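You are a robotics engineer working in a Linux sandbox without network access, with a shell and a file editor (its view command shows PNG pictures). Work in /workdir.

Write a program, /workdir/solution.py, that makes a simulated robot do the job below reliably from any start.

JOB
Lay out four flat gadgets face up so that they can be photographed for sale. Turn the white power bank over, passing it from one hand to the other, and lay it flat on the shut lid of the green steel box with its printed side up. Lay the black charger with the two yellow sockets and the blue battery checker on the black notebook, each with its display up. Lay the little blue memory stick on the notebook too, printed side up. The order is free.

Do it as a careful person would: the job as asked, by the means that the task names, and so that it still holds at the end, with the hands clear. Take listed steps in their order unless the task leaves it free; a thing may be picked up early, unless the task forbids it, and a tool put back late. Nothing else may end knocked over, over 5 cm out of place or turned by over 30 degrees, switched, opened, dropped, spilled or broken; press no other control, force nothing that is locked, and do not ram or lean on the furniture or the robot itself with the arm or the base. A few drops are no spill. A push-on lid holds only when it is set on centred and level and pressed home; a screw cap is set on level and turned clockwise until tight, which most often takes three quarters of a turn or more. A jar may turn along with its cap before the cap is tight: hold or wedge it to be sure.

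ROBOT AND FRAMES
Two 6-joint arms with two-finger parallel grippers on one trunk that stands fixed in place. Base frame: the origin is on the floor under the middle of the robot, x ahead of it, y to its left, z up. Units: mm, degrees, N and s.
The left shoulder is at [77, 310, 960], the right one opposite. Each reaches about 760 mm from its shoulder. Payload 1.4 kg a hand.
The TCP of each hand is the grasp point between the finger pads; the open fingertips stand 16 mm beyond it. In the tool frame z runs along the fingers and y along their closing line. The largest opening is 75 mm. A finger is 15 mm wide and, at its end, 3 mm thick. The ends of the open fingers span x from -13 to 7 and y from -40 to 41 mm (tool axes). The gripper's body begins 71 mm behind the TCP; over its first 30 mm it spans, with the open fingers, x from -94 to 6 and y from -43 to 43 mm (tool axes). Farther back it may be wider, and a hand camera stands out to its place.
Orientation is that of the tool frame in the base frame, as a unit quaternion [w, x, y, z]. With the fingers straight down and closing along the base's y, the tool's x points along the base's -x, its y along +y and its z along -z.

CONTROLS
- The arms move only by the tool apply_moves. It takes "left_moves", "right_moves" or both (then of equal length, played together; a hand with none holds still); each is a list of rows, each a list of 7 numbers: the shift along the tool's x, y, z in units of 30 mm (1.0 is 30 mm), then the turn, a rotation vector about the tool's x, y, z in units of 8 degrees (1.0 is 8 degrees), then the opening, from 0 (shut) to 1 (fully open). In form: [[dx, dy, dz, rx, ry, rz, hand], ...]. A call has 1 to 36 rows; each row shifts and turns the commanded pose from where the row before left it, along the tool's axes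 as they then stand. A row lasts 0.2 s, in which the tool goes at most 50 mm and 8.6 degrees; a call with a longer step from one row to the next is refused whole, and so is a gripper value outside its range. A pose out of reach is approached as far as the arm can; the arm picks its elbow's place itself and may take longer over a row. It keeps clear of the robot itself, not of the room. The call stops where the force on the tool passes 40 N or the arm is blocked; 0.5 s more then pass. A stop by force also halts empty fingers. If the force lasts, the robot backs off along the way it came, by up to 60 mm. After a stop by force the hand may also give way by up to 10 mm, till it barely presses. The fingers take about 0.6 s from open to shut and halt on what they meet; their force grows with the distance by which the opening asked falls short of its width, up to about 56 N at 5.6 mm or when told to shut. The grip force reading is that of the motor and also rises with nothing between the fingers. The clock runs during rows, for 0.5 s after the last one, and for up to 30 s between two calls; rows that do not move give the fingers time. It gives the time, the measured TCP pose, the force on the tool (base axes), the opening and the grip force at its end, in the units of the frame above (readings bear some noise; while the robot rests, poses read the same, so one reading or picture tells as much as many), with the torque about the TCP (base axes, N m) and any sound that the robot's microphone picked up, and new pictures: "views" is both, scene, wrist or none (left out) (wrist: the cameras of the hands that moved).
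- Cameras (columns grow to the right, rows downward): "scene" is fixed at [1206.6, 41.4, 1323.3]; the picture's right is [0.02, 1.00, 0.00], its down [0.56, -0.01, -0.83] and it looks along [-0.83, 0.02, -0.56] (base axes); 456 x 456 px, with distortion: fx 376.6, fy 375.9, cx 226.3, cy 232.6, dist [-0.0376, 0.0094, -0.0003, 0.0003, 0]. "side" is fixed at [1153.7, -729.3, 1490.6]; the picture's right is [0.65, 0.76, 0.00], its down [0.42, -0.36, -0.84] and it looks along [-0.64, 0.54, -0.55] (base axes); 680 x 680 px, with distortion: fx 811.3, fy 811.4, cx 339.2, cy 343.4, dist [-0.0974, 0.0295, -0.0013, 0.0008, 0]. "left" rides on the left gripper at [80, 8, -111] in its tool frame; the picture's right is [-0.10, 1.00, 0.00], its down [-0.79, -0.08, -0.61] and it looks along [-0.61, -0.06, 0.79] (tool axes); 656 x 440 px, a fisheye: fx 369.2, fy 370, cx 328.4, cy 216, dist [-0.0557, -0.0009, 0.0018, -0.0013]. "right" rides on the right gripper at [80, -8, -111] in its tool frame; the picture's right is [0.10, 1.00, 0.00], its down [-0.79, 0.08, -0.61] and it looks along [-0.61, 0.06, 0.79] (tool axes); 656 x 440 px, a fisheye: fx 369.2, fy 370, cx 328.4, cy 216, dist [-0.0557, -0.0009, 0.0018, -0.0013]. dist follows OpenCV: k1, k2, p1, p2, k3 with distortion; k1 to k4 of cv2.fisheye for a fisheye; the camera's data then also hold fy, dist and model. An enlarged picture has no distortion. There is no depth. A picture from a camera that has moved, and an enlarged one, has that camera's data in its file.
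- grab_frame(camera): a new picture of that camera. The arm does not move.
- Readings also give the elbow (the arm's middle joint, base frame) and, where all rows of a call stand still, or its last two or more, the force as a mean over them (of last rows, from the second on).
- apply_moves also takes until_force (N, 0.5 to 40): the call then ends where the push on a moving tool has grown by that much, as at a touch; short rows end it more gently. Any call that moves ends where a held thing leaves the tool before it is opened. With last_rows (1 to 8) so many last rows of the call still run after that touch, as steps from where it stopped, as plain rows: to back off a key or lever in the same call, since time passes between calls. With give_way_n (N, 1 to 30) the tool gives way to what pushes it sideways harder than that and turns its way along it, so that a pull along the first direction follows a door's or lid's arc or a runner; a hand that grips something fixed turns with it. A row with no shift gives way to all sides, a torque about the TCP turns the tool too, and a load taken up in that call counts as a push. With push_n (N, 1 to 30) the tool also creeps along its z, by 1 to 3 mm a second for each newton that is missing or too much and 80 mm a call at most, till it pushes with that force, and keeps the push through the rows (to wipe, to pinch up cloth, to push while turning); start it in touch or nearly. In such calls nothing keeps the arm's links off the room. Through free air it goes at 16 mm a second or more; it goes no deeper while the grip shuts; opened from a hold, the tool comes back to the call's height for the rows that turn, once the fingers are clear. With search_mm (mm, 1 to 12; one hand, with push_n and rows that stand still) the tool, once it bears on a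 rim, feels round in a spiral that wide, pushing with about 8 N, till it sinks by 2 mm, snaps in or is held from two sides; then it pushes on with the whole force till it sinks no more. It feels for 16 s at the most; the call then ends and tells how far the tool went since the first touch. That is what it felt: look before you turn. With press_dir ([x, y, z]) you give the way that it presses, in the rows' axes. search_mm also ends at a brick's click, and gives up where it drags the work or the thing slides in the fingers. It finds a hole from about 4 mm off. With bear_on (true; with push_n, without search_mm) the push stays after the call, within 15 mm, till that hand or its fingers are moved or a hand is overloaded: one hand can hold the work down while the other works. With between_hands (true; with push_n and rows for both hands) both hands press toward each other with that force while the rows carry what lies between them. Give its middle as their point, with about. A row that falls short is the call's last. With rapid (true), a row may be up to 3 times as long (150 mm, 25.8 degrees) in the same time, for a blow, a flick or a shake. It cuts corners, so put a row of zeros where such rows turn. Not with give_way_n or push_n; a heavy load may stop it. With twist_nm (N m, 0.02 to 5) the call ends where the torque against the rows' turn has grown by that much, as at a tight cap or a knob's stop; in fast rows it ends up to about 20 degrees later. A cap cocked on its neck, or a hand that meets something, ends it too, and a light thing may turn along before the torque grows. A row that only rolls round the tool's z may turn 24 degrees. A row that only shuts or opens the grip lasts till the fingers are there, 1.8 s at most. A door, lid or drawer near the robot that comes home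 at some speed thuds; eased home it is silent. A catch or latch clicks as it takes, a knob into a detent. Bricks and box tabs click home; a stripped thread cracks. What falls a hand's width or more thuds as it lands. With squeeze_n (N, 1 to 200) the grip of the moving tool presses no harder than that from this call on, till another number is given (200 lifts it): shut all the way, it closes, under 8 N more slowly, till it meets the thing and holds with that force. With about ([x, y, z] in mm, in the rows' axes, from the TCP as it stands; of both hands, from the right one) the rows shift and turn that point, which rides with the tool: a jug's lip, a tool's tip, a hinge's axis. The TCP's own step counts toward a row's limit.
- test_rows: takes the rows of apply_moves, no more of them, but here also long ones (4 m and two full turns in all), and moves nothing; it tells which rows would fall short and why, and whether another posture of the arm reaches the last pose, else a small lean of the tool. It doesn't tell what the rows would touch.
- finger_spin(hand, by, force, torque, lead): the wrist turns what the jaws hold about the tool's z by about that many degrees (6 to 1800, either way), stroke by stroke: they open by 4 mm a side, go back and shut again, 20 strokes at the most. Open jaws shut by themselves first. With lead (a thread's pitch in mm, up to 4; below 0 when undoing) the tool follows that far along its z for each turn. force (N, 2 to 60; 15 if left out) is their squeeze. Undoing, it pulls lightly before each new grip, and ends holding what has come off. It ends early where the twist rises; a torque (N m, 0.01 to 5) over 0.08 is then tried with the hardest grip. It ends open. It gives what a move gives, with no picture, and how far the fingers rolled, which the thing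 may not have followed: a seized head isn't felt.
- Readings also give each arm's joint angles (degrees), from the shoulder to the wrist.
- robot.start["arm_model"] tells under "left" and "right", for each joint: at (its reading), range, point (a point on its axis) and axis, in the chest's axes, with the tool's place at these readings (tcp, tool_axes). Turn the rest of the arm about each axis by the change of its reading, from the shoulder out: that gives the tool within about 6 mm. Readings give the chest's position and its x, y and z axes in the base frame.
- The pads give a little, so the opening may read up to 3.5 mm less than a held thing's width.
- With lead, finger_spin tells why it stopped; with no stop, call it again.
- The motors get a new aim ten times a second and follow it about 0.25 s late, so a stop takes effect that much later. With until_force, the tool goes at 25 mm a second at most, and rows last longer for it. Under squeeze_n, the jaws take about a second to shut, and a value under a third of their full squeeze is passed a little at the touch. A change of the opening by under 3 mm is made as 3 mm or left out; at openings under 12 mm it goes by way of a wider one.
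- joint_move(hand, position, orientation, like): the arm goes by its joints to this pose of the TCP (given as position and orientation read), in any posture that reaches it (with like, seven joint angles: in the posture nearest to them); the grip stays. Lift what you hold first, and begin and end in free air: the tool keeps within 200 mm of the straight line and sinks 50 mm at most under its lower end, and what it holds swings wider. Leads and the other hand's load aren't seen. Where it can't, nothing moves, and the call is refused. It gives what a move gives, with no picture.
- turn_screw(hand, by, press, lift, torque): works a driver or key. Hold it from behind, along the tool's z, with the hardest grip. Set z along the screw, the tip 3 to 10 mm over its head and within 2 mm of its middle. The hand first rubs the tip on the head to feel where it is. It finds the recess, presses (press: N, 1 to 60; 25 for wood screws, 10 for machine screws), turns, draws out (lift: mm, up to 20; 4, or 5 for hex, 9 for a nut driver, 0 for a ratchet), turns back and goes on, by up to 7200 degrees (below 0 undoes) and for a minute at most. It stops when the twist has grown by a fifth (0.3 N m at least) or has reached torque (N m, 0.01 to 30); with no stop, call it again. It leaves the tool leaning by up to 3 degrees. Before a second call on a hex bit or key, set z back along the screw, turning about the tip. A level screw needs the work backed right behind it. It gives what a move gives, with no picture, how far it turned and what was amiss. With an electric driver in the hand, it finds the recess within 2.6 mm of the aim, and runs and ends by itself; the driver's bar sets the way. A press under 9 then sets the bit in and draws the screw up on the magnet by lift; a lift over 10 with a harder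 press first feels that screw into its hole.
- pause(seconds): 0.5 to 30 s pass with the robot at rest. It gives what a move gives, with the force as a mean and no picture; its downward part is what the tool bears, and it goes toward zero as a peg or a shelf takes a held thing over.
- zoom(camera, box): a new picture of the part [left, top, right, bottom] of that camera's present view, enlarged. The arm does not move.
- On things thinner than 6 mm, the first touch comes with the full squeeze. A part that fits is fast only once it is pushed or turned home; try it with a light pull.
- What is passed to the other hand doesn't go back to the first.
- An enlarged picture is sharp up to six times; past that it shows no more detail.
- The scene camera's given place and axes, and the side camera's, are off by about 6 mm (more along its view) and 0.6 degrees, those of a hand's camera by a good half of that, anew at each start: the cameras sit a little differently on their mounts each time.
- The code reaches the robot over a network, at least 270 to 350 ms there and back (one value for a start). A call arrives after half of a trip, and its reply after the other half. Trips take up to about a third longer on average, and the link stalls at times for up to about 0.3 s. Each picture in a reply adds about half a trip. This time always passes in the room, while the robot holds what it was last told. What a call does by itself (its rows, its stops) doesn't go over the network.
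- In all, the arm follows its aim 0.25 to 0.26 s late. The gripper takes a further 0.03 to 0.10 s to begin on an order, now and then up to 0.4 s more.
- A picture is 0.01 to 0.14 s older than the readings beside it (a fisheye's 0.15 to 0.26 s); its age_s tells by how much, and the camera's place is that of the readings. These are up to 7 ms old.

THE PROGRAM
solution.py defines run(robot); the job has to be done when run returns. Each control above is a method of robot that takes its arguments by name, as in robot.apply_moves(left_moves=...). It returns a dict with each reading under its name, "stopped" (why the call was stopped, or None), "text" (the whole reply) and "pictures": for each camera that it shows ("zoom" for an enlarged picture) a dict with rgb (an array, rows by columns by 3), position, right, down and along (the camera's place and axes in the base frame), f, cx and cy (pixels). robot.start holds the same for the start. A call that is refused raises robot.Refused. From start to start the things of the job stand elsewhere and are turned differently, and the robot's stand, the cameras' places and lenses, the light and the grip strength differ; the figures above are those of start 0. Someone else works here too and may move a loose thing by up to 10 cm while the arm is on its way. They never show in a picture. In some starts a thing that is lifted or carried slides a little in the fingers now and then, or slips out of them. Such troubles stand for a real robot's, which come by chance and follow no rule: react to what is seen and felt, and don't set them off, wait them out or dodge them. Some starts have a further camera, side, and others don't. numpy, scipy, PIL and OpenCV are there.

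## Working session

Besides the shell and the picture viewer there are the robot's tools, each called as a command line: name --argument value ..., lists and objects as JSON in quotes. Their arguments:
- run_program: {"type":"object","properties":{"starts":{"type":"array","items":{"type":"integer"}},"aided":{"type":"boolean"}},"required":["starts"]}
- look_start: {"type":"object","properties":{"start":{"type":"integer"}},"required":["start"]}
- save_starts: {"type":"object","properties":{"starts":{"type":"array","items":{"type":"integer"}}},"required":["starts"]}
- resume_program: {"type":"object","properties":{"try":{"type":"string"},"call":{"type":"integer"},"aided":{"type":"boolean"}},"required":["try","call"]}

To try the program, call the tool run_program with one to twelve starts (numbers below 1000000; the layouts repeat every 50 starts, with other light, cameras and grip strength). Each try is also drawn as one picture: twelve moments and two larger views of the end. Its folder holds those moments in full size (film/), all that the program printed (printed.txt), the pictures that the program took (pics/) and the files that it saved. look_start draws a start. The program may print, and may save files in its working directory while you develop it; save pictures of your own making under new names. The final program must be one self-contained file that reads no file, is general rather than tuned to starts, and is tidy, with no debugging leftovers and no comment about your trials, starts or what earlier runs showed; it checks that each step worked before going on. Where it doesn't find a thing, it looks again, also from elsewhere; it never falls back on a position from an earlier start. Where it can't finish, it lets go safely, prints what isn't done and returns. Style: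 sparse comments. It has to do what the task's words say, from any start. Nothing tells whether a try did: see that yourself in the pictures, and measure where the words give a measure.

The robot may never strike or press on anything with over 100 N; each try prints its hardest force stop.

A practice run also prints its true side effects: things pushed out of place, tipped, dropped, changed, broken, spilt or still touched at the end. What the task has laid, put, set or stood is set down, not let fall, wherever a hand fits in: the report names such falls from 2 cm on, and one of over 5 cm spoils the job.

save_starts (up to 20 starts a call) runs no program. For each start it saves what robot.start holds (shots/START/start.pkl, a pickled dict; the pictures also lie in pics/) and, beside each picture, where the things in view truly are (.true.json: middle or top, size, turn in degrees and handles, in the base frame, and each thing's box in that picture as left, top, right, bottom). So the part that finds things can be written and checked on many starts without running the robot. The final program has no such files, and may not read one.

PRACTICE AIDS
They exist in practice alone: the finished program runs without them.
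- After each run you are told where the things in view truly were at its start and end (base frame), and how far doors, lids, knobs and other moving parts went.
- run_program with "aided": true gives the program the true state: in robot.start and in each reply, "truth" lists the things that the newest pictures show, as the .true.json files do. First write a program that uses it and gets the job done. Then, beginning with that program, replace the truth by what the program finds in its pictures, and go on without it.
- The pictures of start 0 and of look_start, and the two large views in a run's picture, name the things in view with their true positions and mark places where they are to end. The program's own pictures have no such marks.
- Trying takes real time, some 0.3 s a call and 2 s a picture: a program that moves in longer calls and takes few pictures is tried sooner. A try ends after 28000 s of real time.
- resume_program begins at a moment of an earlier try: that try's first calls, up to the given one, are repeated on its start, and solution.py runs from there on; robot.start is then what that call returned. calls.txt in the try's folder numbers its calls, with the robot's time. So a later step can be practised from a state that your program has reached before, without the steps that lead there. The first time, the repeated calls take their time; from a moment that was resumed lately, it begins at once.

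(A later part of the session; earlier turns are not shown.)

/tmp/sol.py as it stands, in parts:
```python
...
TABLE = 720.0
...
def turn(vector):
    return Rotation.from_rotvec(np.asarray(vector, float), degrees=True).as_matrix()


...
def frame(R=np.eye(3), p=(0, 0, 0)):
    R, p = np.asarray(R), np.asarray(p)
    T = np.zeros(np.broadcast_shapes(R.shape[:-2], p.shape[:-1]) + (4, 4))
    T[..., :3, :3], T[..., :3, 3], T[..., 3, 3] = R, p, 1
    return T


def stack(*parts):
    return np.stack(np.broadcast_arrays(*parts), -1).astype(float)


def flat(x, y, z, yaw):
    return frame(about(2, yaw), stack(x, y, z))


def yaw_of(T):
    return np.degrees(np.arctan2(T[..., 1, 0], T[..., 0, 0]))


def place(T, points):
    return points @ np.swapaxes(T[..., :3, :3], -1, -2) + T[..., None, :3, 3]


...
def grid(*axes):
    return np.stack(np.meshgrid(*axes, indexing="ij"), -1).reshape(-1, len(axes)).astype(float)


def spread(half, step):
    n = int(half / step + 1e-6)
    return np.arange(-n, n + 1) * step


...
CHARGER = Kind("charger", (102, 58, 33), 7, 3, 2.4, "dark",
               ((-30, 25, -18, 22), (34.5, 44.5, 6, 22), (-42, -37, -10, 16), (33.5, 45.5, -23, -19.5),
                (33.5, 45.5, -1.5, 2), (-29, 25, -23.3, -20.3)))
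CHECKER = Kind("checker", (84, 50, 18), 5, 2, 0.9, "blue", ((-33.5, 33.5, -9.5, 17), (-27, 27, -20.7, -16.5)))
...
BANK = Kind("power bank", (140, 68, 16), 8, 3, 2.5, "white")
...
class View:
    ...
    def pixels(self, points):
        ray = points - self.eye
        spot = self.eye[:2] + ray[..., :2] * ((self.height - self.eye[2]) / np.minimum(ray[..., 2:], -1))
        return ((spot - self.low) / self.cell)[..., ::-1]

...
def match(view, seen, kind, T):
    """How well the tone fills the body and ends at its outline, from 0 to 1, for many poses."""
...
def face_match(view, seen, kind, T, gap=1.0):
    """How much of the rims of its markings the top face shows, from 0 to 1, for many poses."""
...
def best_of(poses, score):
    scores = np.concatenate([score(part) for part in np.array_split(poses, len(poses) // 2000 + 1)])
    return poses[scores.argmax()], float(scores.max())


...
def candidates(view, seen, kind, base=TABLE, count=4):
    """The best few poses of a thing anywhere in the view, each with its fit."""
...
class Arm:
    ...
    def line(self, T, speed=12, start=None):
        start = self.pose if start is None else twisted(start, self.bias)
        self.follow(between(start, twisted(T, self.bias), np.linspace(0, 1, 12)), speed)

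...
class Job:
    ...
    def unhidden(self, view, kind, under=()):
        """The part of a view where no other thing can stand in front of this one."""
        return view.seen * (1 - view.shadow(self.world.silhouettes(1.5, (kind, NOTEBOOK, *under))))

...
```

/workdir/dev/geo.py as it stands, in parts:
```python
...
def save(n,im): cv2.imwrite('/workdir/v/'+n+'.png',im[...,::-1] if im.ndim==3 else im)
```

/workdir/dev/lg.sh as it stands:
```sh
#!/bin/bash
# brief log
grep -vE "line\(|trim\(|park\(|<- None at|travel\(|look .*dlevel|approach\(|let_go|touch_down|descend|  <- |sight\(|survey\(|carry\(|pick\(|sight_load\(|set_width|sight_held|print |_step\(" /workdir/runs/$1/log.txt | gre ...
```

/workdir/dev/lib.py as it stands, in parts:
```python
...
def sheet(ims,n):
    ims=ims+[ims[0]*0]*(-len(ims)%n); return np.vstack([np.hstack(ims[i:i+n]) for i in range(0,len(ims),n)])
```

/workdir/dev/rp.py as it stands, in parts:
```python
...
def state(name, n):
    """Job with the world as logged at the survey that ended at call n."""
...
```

```bash
cd /workdir/dev; time timeout 570 python3 sim.py "[0,1]"
```

```text
022/173 0 BAD pow:r34 pass850 0s
018/151 1 ok  che:l34 SLIP mem:r34 SLIP che:l45 mem:r40 cha:r40 slide:powr[-20, -30] pow:r20 SLIP pow:r20 SLIP pow:r27 pass890 7s
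018/158 1 ok  che:r0 relay mem:r27 SLIP che:r40 cha:r27 mem:r20 slide:powr[-20, -30] pow:r20 SLIP MOVED pow:r20 pass910 8s
018/167 1 ok  mem:r10 che:l10 relay che:r10 cha:r27 slide:powr[0, -50] pow:r20 SLIP MOVED slide:powr[-130, 0] pow:r20 pass890 SLIP pow:l27 SLIP pow:l20 7s
018/168 1 ok  mem:r10 che:r-10 cha:r-20 SLIP cha:r34 SLIP cha:r-10 slide:powr[-40, -10] slide:powr[10, -10] MOVED slide:powr[70, -10] pow:r27 pass870 6s
022/173 1 BAD MOVED pow:r34 SLIP pow:r20 pass850 1s
023/207 1 ok  mem:r10 che:r20 SLIP MOVED cha:r27 che:r27 slide:powr[-20, -30] pow:r20 pass930 SLIP slide:powl[0, -40] pow:l20 8s
024/210 1 ok  mem:r10 che:l0 SLIP che:r0 cha:r-20 relay cha:l20 slide:powr[-10, -20] pow:r20 SLIP pow:r20 SLIP slide:powr[-30, 0] MOVED pow:r27 pass890 8s
024/217 1 ok  mem:r10 SLIP che:l10 relay MOVED cha:r0 mem:r27 che:r27 slide:powr[0, -50] pow:r20 SLIP pow:r20 pass910 10s
96 trials 2 bad
real	4m31.414s
user	8m30.715s
sys	0m9.464s
```

run_program --starts '[215,218]'

```text
start 215: the program ran to its end; ended at 352 s after 200 calls; force stops 0; side effects: none; picture: runs/025_start215/film.png
truly, at the start (base frame, mm): power bank middle [374.0, 153.0, 737.0], turned 84.0 degrees; battery box lid middle [369.0, 298.0, 792.0], turned to -0.0 degrees (shut 0.0, open 105.0); black dual charger middle [242.0, -207.0, 736.0], turned 87.0 degrees; notebook middle [586.0, -55.0, 726.0], turned 92.0 degrees; blue battery checker middle [292.0, 103.0, 729.0], turned 180.0 degrees; usb stick middle [356.0, -195.0, 724.0], turned 7.0 degrees; battery box catch middle [370.0, 217.0, 799.0], turned to 0.0 degrees (shut 0.0, open 90.0); dual charger store key middle [259.0, -170.0, 753.0], slid to -0.0 (shut 0.0, open 2.0); dual charger start key middle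 [249.0, -169.0, 753.0], slid to -0.0 (shut 0.0, open 2.0); green steel battery box middle [370.0, 294.0, 757.0], turned 0.0 degrees; dual charger current roller middle [230.0, -168.0, 751.0], turned to -0.0 degrees (shut 0.0, open 360.0); battery checker socket middle [292.0, 127.0, 729.0], slid to -0.0 (shut 0.0, open 0.0); dual charger right socket middle [272.0, -195.0, 734.0], slid to -0.0 (shut 0.0, open 0.0); dual charger left socket middle [271.0, -223.0, 734.0], slid to -0.0 (shut 0.0, open 0.0); dual charger power inlet middle [213.0, -186.0, 734.0], slid to -0.0 (shut 0.0, open 0.0); orange flight battery middle [551.0, 198.0, 733.0], turned 1.0 degrees
truly, at the end (base frame, mm): power bank middle [365.0, 303.0, 801.0], turned -90.0 degrees; battery box lid middle [369.0, 298.0, 792.0], turned to -0.0 degrees (shut 0.0, open 105.0); black dual charger middle [626.0, -24.0, 749.0], turned -178.0 degrees; notebook middle [586.0, -55.0, 726.0], turned 92.0 degrees; blue battery checker middle [519.0, -38.0, 742.0], turned 91.0 degrees; usb stick middle [527.0, -102.0, 737.0], turned 3.0 degrees; battery box catch middle [370.0, 217.0, 799.0], turned to 0.0 degrees (shut 0.0, open 90.0); green steel battery box middle [370.0, 294.0, 757.0], turned 0.0 degrees; kitchen scale middle [330.0, -500.0, 729.0], turned -90.0 degrees; kitchen scale tare button middle [244.0, -555.0, 739.0], slid to -0.0 (shut 0.0, open 2.0); blue flight battery middle [551.0, 329.0, 733.0], turned 3.0 degrees; green flight battery middle [551.0, 263.0, 733.0], turned -2.0 degrees; orange flight battery middle [551.0, 198.0, 733.0], turned 1.0 degrees; steel parts dish middle [555.0, -235.0, 741.0], turned -90.0 degrees; sponge middle [535.0, 450.0, 736.0]; hex key middle [550.0, -380.0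, 722.0], turned 0.0 degrees
truly, parts that move: battery box lid turns from 0 (shut) to 105 (open) degrees: -0 at the start, -0 to -0 on the way, -0 at the end; battery box catch turns from 0 (shut) to 90 (open) degrees: 0 at the start, 0 to 0 on the way, 0 at the end; dual charger store key slides from 0 (shut) to 2 (open) mm: -0 at the start, -0 to -0 on the way, -0 at the end; dual charger start key slides from 0 (shut) to 2 (open) mm: -0 at the start, -0 to -0 on the way, -0 at the end; dual charger current roller turns from 0 (shut) to 360 (open) degrees: -0 at the start, -0 to -0 on the way, -0 at the end; battery checker socket slides from 0 (shut) to 0 (open) mm: -0 at the start, -0 to 0.3 on the way, -0 at the end; dual charger right socket slides from 0 (shut) to 0 (open) mm: -0 at the start, -0 to 0.3 on the way, -0 at the end; dual charger left socket slides from 0 (shut) to 0 (open) mm: -0 at the start, -0 to -0 on the way, -0 at the end
Setback: the left arm was stopped: stopped in row 5 (left hand): the held thing left the tool; the commanded pose is now the measured one
Done: all four things lie in their places.
calls 200 t 347

start 218: the program ran to its end; ended at 276 s after 170 calls; force stops 0; side effects: none; picture: runs/025_start218/film.png
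truly, at the start (base frame, mm): power bank middle [379.0, 92.0, 728.0], turned 87.0 degrees; battery box lid middle [369.0, 248.0, 792.0], turned to -0.0 degrees (shut 0.0, open 105.0); black dual charger middle [257.0, -249.0, 736.0], turned 30.0 degrees; notebook middle [510.0, -46.0, 726.0], turned 86.0 degrees; blue battery checker middle [281.0, 2.0, 729.0], turned -170.0 degrees; usb stick middle [343.0, -385.0, 724.0], turned 140.0 degrees; battery box catch middle [370.0, 167.0, 799.0], turned to 0.0 degrees (shut 0.0, open 90.0); dual charger start key middle [293.0, -235.0, 753.0], slid to -0.0 (shut 0.0, open 2.0); dual charger current roller middle [283.0, -218.0, 751.0], turned to -0.0 degrees (shut 0.0, open 360.0); dual charger store key middle [297.0, -243.0, 753.0], slid to -0.0 (shut 0.0, open 2.0); battery checker socket middle [277.0, 26.0, 729.0], slid to -0.0 (shut 0.0, open 0.0); dual charger power inlet middle [260.0, -214.0, 734.0], slid to -0.0 (shut 0.0, open 0.0); green steel battery box middle [370.0, 244.0, 757.0], turned 0.0 degrees; purple flight battery middle [551.0, 82.0, 733.0], turned -4.0 degrees; orange flight battery middle [551.0, 148.0, 733.0], turned 1.0 degrees; steel parts dish middle [555.0, -285.0, 741.0], turned -90.0 degrees
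truly, at the end (base frame, mm): power bank middle [368.0, 255.0, 801.0], turned -89.0 degrees; battery box lid middle [369.0, 248.0, 792.0], turned to -0.0 degrees (shut 0.0, open 105.0); black dual charger middle [570.0, -58.0, 749.0], turned -94.0 degrees; notebook middle [510.0, -46.0, 726.0], turned 86.0 degrees; blue battery checker middle [454.0, -54.0, 742.0], turned -94.0 degrees; usb stick middle [510.0, -63.0, 737.0], turned -93.0 degrees; battery box catch middle [370.0, 167.0, 799.0], turned to 0.0 degrees (shut 0.0, open 90.0); green steel battery box middle [370.0, 244.0, 757.0], turned 0.0 degrees; kitchen scale middle [330.0, -550.0, 729.0], turned -90.0 degrees; kitchen scale tare button middle [244.0, -605.0, 739.0], slid to -0.0 (shut 0.0, open 2.0); battery checker socket middle [429.0, -52.0, 742.0], slid to -0.0 (shut 0.0, open 0.0); blue flight battery middle [551.0, 279.0, 733.0], turned 3.0 degrees; sponge middle [535.0, 400.0, 736.0]; green flight battery middle [551.0, 213.0, 733.0], turned -2.0 degrees; steel parts dish middle [555.0, -285.0, 741.0], turned -90.0 degrees; mug middle [535.0, 510.0, 767.0], turned 30.0 degrees
truly, parts that move: battery box lid turns from 0 (shut) to 105 (open) degrees: -0 at the start, -0 to -0 on the way, -0 at the end; battery box catch turns from 0 (shut) to 90 (open) degrees: 0 at the start, 0 to 0 on the way, 0 at the end; dual charger start key slides from 0 (shut) to 2 (open) mm: -0 at the start, -0 to -0 on the way, -0 at the end; dual charger current roller turns from 0 (shut) to 360 (open) degrees: -0 at the start, -0 to -0 on the way, -0 at the end; dual charger store key slides from 0 (shut) to 2 (open) mm: -0 at the start, -0 to -0 on the way, -0 at the end; battery checker socket slides from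 0 (shut) to 0 (open) mm: -0 at the start, -0 to 0.3 on the way, -0 at the end; dual charger power inlet slides from 0 (shut) to 0 (open) mm: -0 at the start, -0 to 0.3 on the way, -0 at the end; kitchen scale tare button slides from 0 (shut) to 2 (open) mm: -0 at the start, -0 to -0 on the way, -0 at the end
Done: all four things lie in their places.
calls 170 t 271
```

```bash
cd /workdir; for r in 215 218; do sed -n '/plan_slide/,/travel(right, <2[0-9][0-9].* 975/p' runs/025_start$r/log.txt | grep "plan_slide\|line(\|drag_to" | cut -c1-170; grep " edge " runs/025_start$r/log.txt | tail -3 | grep -o "bank\[[^]]*\]"; done; dev/lg.sh 025_start215 170 | grep -v "settle\|register" | head -20
```

```text
  91  159.0     plan_slide((left, right), checker) -> (left, <290.2 100.8 754.0 az-105.0 t-0.0 r0.0>, [  0. -50.   0.]) 
  94  181.2         line(left, <290.2 100.8 761.0 az-105.6 t-0.0 r0.0>, 12) -> None at <289.5 100.6 762.2 az-105.7 t0.1 r-0.0> w24.9 F[1.1 0.6 3. ]
  96  183.4         line(left, <290.3 100.8 761.0 az-103.2 t-0.0 r0.0>, 12) -> None at <289.4 100.7 760.7 az-103.5 t-0.1 r-0.1> w24.9 F[-1.9  0.9  1.2]
  98  186.3         line(left, <290.3 100.8 748.0 az-104.4 t-0.0 r0.0>, 4, None) -> None at <290.0 100.1 753.3 az-104.3 t0.1 r0.1> w24.9 F[-1.  -1.6  6.2]
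  98  186.3       drag_to(left, <290.0 47.1 753.3 az-104.4 t-0.0 r0.0>, 0.90)
  99  187.7         line(left, <290.0 100.1 753.3 az-104.4 t-0.0 r0.0>, 6) -> None at <289.3 99.7 753.1 az-104.3 t-0.0 r0.0> w24.9 F[0.1 0.5 7.5]
 100  190.8         line(left, <290.0 47.1 753.3 az-104.4 t-0.0 r0.0>, 6) -> None at <290.4 47.2 753.6 az-104.6 t0.5 r0.2> w24.9 F[ 2.1 -0.1  4.3]
 101  192.2         line(left, <290.4 47.2 753.6 az-104.4 t-0.0 r0.0>, 6) -> None at <291.5 48.4 754.3 az-104.3 t0.6 r0.2> w24.9 F[ 1.9 -3.5 -0.4]
 102  194.3       line(left, <290.4 47.2 788.6 az-104.4 t-0.0 r0.0>, 9, <290.4 47.2 753.6 az-104.4 t-0.0 r0.0>) -> None at <289.5 48.8 788.1 az-104.5 t0.2 r-0.0> w24.9 F[
 114  210.6         line(right, <290.9 50.1 761.0 az-0.8 t10.0 r0.0>, 12) -> None at <292.8 47.2 760.6 az-1.0 t10.0 r-0.4> w65.8 F[-1.8 -2.4  1.8]
 115  212.0           line(right, <290.9 50.1 761.0 az-0.8 t10.0 r0.0>) -> None at <291.0 48.9 759.0 az-0.8 t9.8 r-0.2> w65.8 F[-0.6 -0.1  0. ]
 117  214.9         line(right, <290.9 50.1 739.1 az-0.8 t10.0 r0.0>, 5) -> None at <289.6 48.0 737.9 az-0.9 t10.4 r-0.5> w65.8 F[-2.1 -2.7  1.3]
 119  218.6       line(right, <290.2 49.1 759.6 az-0.8 t10.3 r-0.1>, 6) -> None at <289.1 48.2 757.3 az-0.9 t10.8 r-0.4> w51.9 F[-0.2  0.1 -2.8]
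 124  227.1       line(right, <519.0 -36.3 760.6 az-88.0 t10.0 r0.0>, 8) -> None at <518.2 -39.8 757.5 az-88.3 t9.9 r-0.6> w51.9 F[-11.2  -4.1   1. ]
 125  228.7         line(right, <519.0 -36.3 760.6 az-88.0 t10.0 r0.0>) -> None at <521.8 -37.7 761.2 az-88.3 t10.1 r0.3> w51.9 F[-6.9 -2.9 -1.3]
 126  230.1         line(right, <519.0 -36.3 760.6 az-88.0 t10.0 r0.0>) -> None at <518.2 -36.3 761.1 az-88.0 t9.7 r-0.0> w51.9 F[ 6.5  1.7 -2.1]
 127  232.2         line(right, <519.0 -36.3 745.6 az-88.0 t10.0 r0.0>, 4, None) -> None at <519.1 -35.7 750.3 az-88.1 t10.0 r0.4> w51.9 F[-1.5 -1.5  3.2]
 129  236.3       line(right, <519.0 -36.3 790.6 az-88.0 t10.0 r0.0>, 9, <519.0 -36.3 745.6 az-88.0 t10.0 r0.0>) -> None at <517.6 -36.0 788.4 az-88.2 t9.8 r-0.2> w59.7 F
 138  240.4     plan_slide((right), power bank) -> (right, <371.7 149.0 752.7 az75.0 t-20.0 r0.0>, [ 10. -50.   0.]) 
 141  253.3         line(right, <371.7 149.0 759.7 az75.1 t-20.0 r0.0>, 12) -> None at <373.2 147.5 759.3 az74.8 t-20.0 r-0.4> w33.9 F[-2.5 -4.1  1.5]
 143  256.2         line(right, <371.7 149.0 746.7 az75.1 t-20.0 r0.0>, 4, None) -> None at <373.6 147.1 753.5 az74.9 t-20.1 r-0.5> w33.9 F[-4.1 -7.   3.8]
 143  256.2       drag_to(right, <384.2 94.2 753.5 az75.1 t-20.0 r0.0>, 2.50)
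 144  257.6         line(right, <373.6 147.1 753.5 az75.1 t-20.0 r0.0>, 6) -> None at <375.4 145.0 752.7 az74.7 t-19.8 r-0.3> w33.9 F[2.3 3.8 7. ]
 145  260.7         line(right, <384.2 94.2 753.5 az75.1 t-20.0 r0.0>, 6) -> None at <387.8 91.7 753.1 az74.8 t-20.4 r-0.4> w33.9 F[5.6 8.3 2.1]
 146  262.1         line(right, <384.2 94.2 753.5 az75.1 t-20.0 r0.0>, 6) -> None at <383.6 95.2 752.9 az75.3 t-20.3 r0.1> w33.9 F[ 0.1 -3.3  5.2]
 147  263.6         line(right, <383.6 95.2 752.9 az75.1 t-20.0 r0.0>, 6) -> None at <385.7 94.9 753.7 az75.1 t-20.3 r-0.1> w33.9 F[ 0.  -0.7  1.8]
 148  265.6       line(right, <383.6 95.2 787.9 az75.1 t-20.0 r0.0>, 9, <383.6 95.2 752.9 az75.1 t-20.0 r0.0>) -> None at <384.2 92.0 784.3 az75.0 t-19.6 r0.2> w33.9 F[ 1
bank[373.1 154.0 728.0 y-5.6]
bank[384.2 103.8 728.0 y-6.4]
bank[364.1 301.2 802.0 y0.3]
  96  145.9     plan_slide((right), power bank) -> (right, <374.7 89.1 752.0 az-60.0 t-0.0 r0.0>, [ 40. -10.   0.]) 
  99  158.4         line(right, <374.7 89.1 759.0 az-60.1 t-0.0 r0.0>, 12) -> None at <374.0 89.3 758.3 az-59.9 t-0.2 r-0.1> w34.2 F[1.4 0.9 0.4]
 101  161.4         line(right, <374.7 89.1 746.0 az-60.1 t-0.0 r0.0>, 4, None) -> None at <372.2 86.4 750.8 az-60.0 t-0.3 r-0.9> w34.2 F[-4.8 -6.1  4.8]
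 101  161.4       drag_to(right, <415.1 75.7 750.8 az-60.1 t-0.0 r0.0>, 2.50)
 102  162.9         line(right, <372.2 86.4 750.8 az-60.1 t-0.0 r0.0>, 6) -> None at <372.4 85.6 750.7 az-60.1 t0.0 r-0.2> w34.2 F[5.  5.3 4.3]
 103  165.7         line(right, <415.1 75.7 750.8 az-60.1 t-0.0 r0.0>, 6) -> None at <415.8 74.9 748.9 az-60.1 t0.2 r-0.1> w34.0 F[-7.9 -4.6  5.3]
 104  167.2         line(right, <415.8 74.9 748.9 az-60.1 t-0.0 r0.0>, 6) -> None at <415.2 76.3 750.7 az-59.9 t0.4 r0.0> w34.2 F[6.7 7.1 0.8]
 105  169.2       line(right, <415.8 74.9 783.9 az-60.1 t-0.0 r0.0>, 9, <415.8 74.9 748.9 az-60.1 t-0.0 r0.0>) -> None at <415.9 74.5 781.2 az-59.8 t0.0 r-0.4> w34.2 F[-1
 114  173.1     plan_slide((right), power bank) -> (right, <414.4 81.7 752.0 az-60.0 t-0.0 r0.0>, [-80.   0.   0.]) 
 117  185.7         line(right, <414.4 81.7 759.0 az-60.1 t-0.0 r0.0>, 12) -> None at <412.6 80.7 755.9 az-60.2 t-0.1 r-0.7> w34.7 F[-6.  -5.8  1.8]
 118  187.2           line(right, <414.4 81.7 759.0 az-60.1 t-0.0 r0.0>) -> None at <414.2 81.3 757.0 az-60.0 t-0.1 r-0.2> w34.7 F[ 3.3  2.8 -0.2]
 120  189.8         line(right, <414.4 81.7 746.0 az-59.9 t-0.0 r0.0>, 4, None) -> None at <418.3 83.5 752.6 az-59.8 t0.2 r0.8> w34.7 F[ 2.   2.4 -0.2]
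 120  189.8       drag_to(right, <335.3 83.5 752.6 az-59.9 t-0.0 r0.0>, 2.50)
 121  191.2         line(right, <418.3 83.5 752.6 az-59.9 t-0.0 r0.0>, 6) -> None at <417.8 82.0 749.5 az-59.7 t-0.4 r-0.6> w34.7 F[7.2 7.5 6.7]
 122  195.3         line(right, <335.3 83.5 752.6 az-59.9 t-0.0 r0.0>, 6) -> None at <333.4 83.8 751.8 az-59.7 t0.2 r-0.3> w34.9 F[5.3 3.7 3.4]
 123  196.7         line(right, <333.4 83.8 751.8 az-59.9 t-0.0 r0.0>, 6) -> None at <336.0 83.8 753.2 az-60.0 t-0.0 r0.5> w34.7 F[ 2.4  2.8 -3.2]
 124  198.8       line(right, <333.4 83.8 786.8 az-59.9 t-0.0 r0.0>, 9, <333.4 83.8 751.8 az-59.9 t-0.0 r0.0>) -> None at <333.8 83.9 785.1 az-59.8 t-0.2 r-0.1> w34.7 F[ 
bank[414.4 81.7 728.0 y-3.8]
bank[338.6 83.2 728.0 y-2.8]
bank[363.7 251.8 802.0 y0.8]
10 search((power bank))
18 plan_gadget((left, right), (charger, checker, memory stick)) -> Carry(memory stick,right,cost 10.3,to [521.2 -104.3 737.5 y2.0],grasp <-4.9 0.0 13.1 az-0.0 t-10.0 r0.0
26 lay(right, [521.2 -104.3 737.5 y2.0], notebook)
28 follow_support(right, notebook)
46 plan_gadget((left, right), (charger, checker)) -> Carry(charger,left,cost 17.8,to [621.0 -40.7 749.5 y-177.9],grasp <37.4 -0.0 5.3 az180.0 t-45.0 r0.0>,notebook) 
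54 lay(left, [621.0 -40.7 749.5 y-177.9], notebook)
55 STOPPED stopped in row 5 (left hand): the held thing left the tool; the commanded pose is now the measured one
55 !! travel: Setback the left arm was stopped: stopped in row 5 (left hand): the held thing left the tool; the commanded pose is now the measured one
55 recover()
67 plan_gadget((left, right), (charger, checker)) -> Carry(charger,left,cost 11.3,to [626.4 -22.5 749.5 y-177.9],grasp <19.4 -0.0 5.3 az180.0 t-45.0 r0.0>,notebook) 
75 lay(left, [626.4 -22.5 749.5 y-177.9], notebook)
77 follow_support(left, notebook)
91 plan_gadget((left, right), (checker)) -> None 
91 plan_slide((left, right), checker) -> (left, <290.2 100.8 754.0 az-105.0 t-0.0 r0.0>, [  0. -50.   0.]) 
91 slide(checker, left, <290.2 100.8 754.0 az-105.0 t-0.0 r0.0>, [  0. -50.   0.])
98 drag_to(left, <290.0 47.1 753.3 az-104.4 t-0.0 r0.0>, 0.90)
111 plan_gadget((left, right), (checker)) -> Carry(checker,right,cost 0.5,to [519.1 -38.7 742.0 y92.0],grasp <1.7 -0.0 10.1 az180.0 t10.0 r0.0>,notebook) 
120 lay(right, [519.1 -38.7 742.0 y92.0], notebook)
122 follow_support(right, notebook)
138 plan_slide((right), power bank) -> (right, <371.7 149.0 752.7 az75.0 t-20.0 r0.0>, [ 10. -50.   0.]) 
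```

```bash
cd /workdir/dev; cat > t19.py <<'E'
from rp import *
np.set_printoptions(precision=1,suppress=True)
def score_of(view,seen,kind):
    if kind in (CHARGER,CHECKER): return lambda P: face_match(view,seen,kind,P,1.5)
    return lambda P: match(view,seen,kind,P)
def lean(view, seen, kind, T, base):
    """The best pose near T of a thing that has one edge on the ground and is propped on something."""
    def posed(by):
        P = flat(0, 0, 0, yaw_of(T) + by[..., 2]) @ frame(turn(stack(by[..., 3], by[..., 4], 0)))
        z = base + np.abs(P[..., 2, :3]) @ kind.size / 2 - 1
        ray = (T @ flat(by[..., 0], by[..., 1], 0, 0))[..., :3, 3] - view.eye
        return frame(P[..., :3, :3], view.eye + ray * ((z - view.eye[2]) / ray[..., 2])[..., None])
    step = np.array([6, 6, 6, 9, 8])
    by, _ = best_of(grid(*map(spread, step * [3, 3, 2, 5, 3], step)), lambda by: match(view, seen, kind, posed(by)))
    for scale in (2, 2, 4):
        by, fit = best_of(by + grid(*[spread(1, 1)] * 5) * step / scale, lambda by: match(view, seen, kind, posed(by)))
    return posed(by), fit, by
def wire(im,v,k,T,c):
    h=np.array(k.size)/2; C=grid(*zip(-h,h))
    for a in C:
        for b in C:
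            if np.count_nonzero(a-b)==1: 
                p=v.pixels(place(T,np.array([a,b]))); cv2.line(im,tuple((p[0]*2).astype(int).tolist()),tuple((p[1]*2).astype(int).tolist()),c,1)
ims=[]
for name,n in (('024/215',18),('022/165',20),('022/170',140),('024/218',20),('024/211',20),('023/204',21)):
    j=state(name,n); v=j.view; w=j.world; seen=j.unhidden(v,BANK)
    if name[-3:] in('215','165'): seen=v.seen
    c=candidates(v,seen,BANK); t=time.time(); T,fit,by=lean(v,seen,BANK,c[0][0],TABLE)
    print(name,'flat',c[0][0][:3,3],round(c[0][1],2),'lean',T[:3,3],by,round(fit,2),'%.1fs'%(time.time()-t))
    im=cv2.resize(v.rgb,None,fx=2,fy=2); wire(im,v,BANK,T,(255,0,0)); p=(v.pixels(T[None,:3,3])[0]*2).astype(int); ims.append(im[p[1]-220:p[1]+220,p[0]-220:p[0]+220])
save('a',sheet(ims,3))
E
python3 t19.py; grep -n " edge " ../runs/022_start170/log.txt | tail -4 | cut -c1-250
```

```text
024/215 flat [363.9 151.5 728. ] 0.61 lean [375.2 149.5 739.5] [ 3.  -6.  -1.5 18.   2. ] 0.97 0.2s
022/165 flat [368.3 152.6 728. ] 0.65 lean [380.3 150.  739.5] [-4.5 -6.  -1.5 18.   2. ] 1.0 0.2s
022/170 flat [231.5 112.2 728. ] 0.65 lean [249.  108.4 742.9] [  1.5   1.5  -7.5  -6.8 -10. ] 0.82 0.2s
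024/218 flat [374.7  89.1 728. ] 1.0 lean [374.9  87.5 728.3] [ 0.  -1.5  0.  -2.2  0. ] 1.0 0.2s
024/211 flat [428.4 157.8 728. ] 1.0 lean [429.7 157.2 729.4] [ 0.   0.  -1.5  0.   2. ] 1.0 0.2s
023/204 flat [434.2  96.5 728. ] 0.98 lean [436.1  93.3 732.1] [ 0.   0.  -1.5 -4.5 -2. ] 0.99 0.2s
320: 183  195.2     <- None box[413.2 203.9 756.5 y0.3] notebook[536.0 -170.6 726.5 y-179.9] checker[486.8 -197.7 742.0 y0.1] charger[575.3 -179.7 749.5 y90.5] stick[490.2 -127.7 737.5 y-179.8] bank[231.6 404.1 728.0 y89.8] edge 266.0
332: 191  195.2     <- None box[413.2 203.9 756.5 y0.2] notebook[536.0 -170.6 726.5 y-179.9] checker[486.8 -197.7 742.0 y0.1] charger[575.3 -179.7 749.5 y90.5] stick[490.3 -127.6 737.5 y-179.4] bank[231.6 404.1 728.0 y89.8] edge 266.0
344: 199  195.2     <- None box[413.2 203.9 756.5 y0.3] notebook[536.0 -170.6 726.5 y-179.9] checker[486.8 -197.7 742.0 y0.1] charger[575.3 -179.7 749.5 y90.5] stick[490.3 -127.7 737.5 y179.7] bank[231.6 404.1 728.0 y89.8] edge 266.0
356: 207  195.2     <- None box[413.2 203.9 756.5 y0.3] notebook[536.0 -170.6 726.5 y-179.9] checker[486.8 -197.7 742.0 y0.1] charger[575.3 -179.7 749.5 y90.5] stick[490.2 -127.7 737.5 y-179.7] bank[231.6 404.1 728.0 y89.8] edge 266.0
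```

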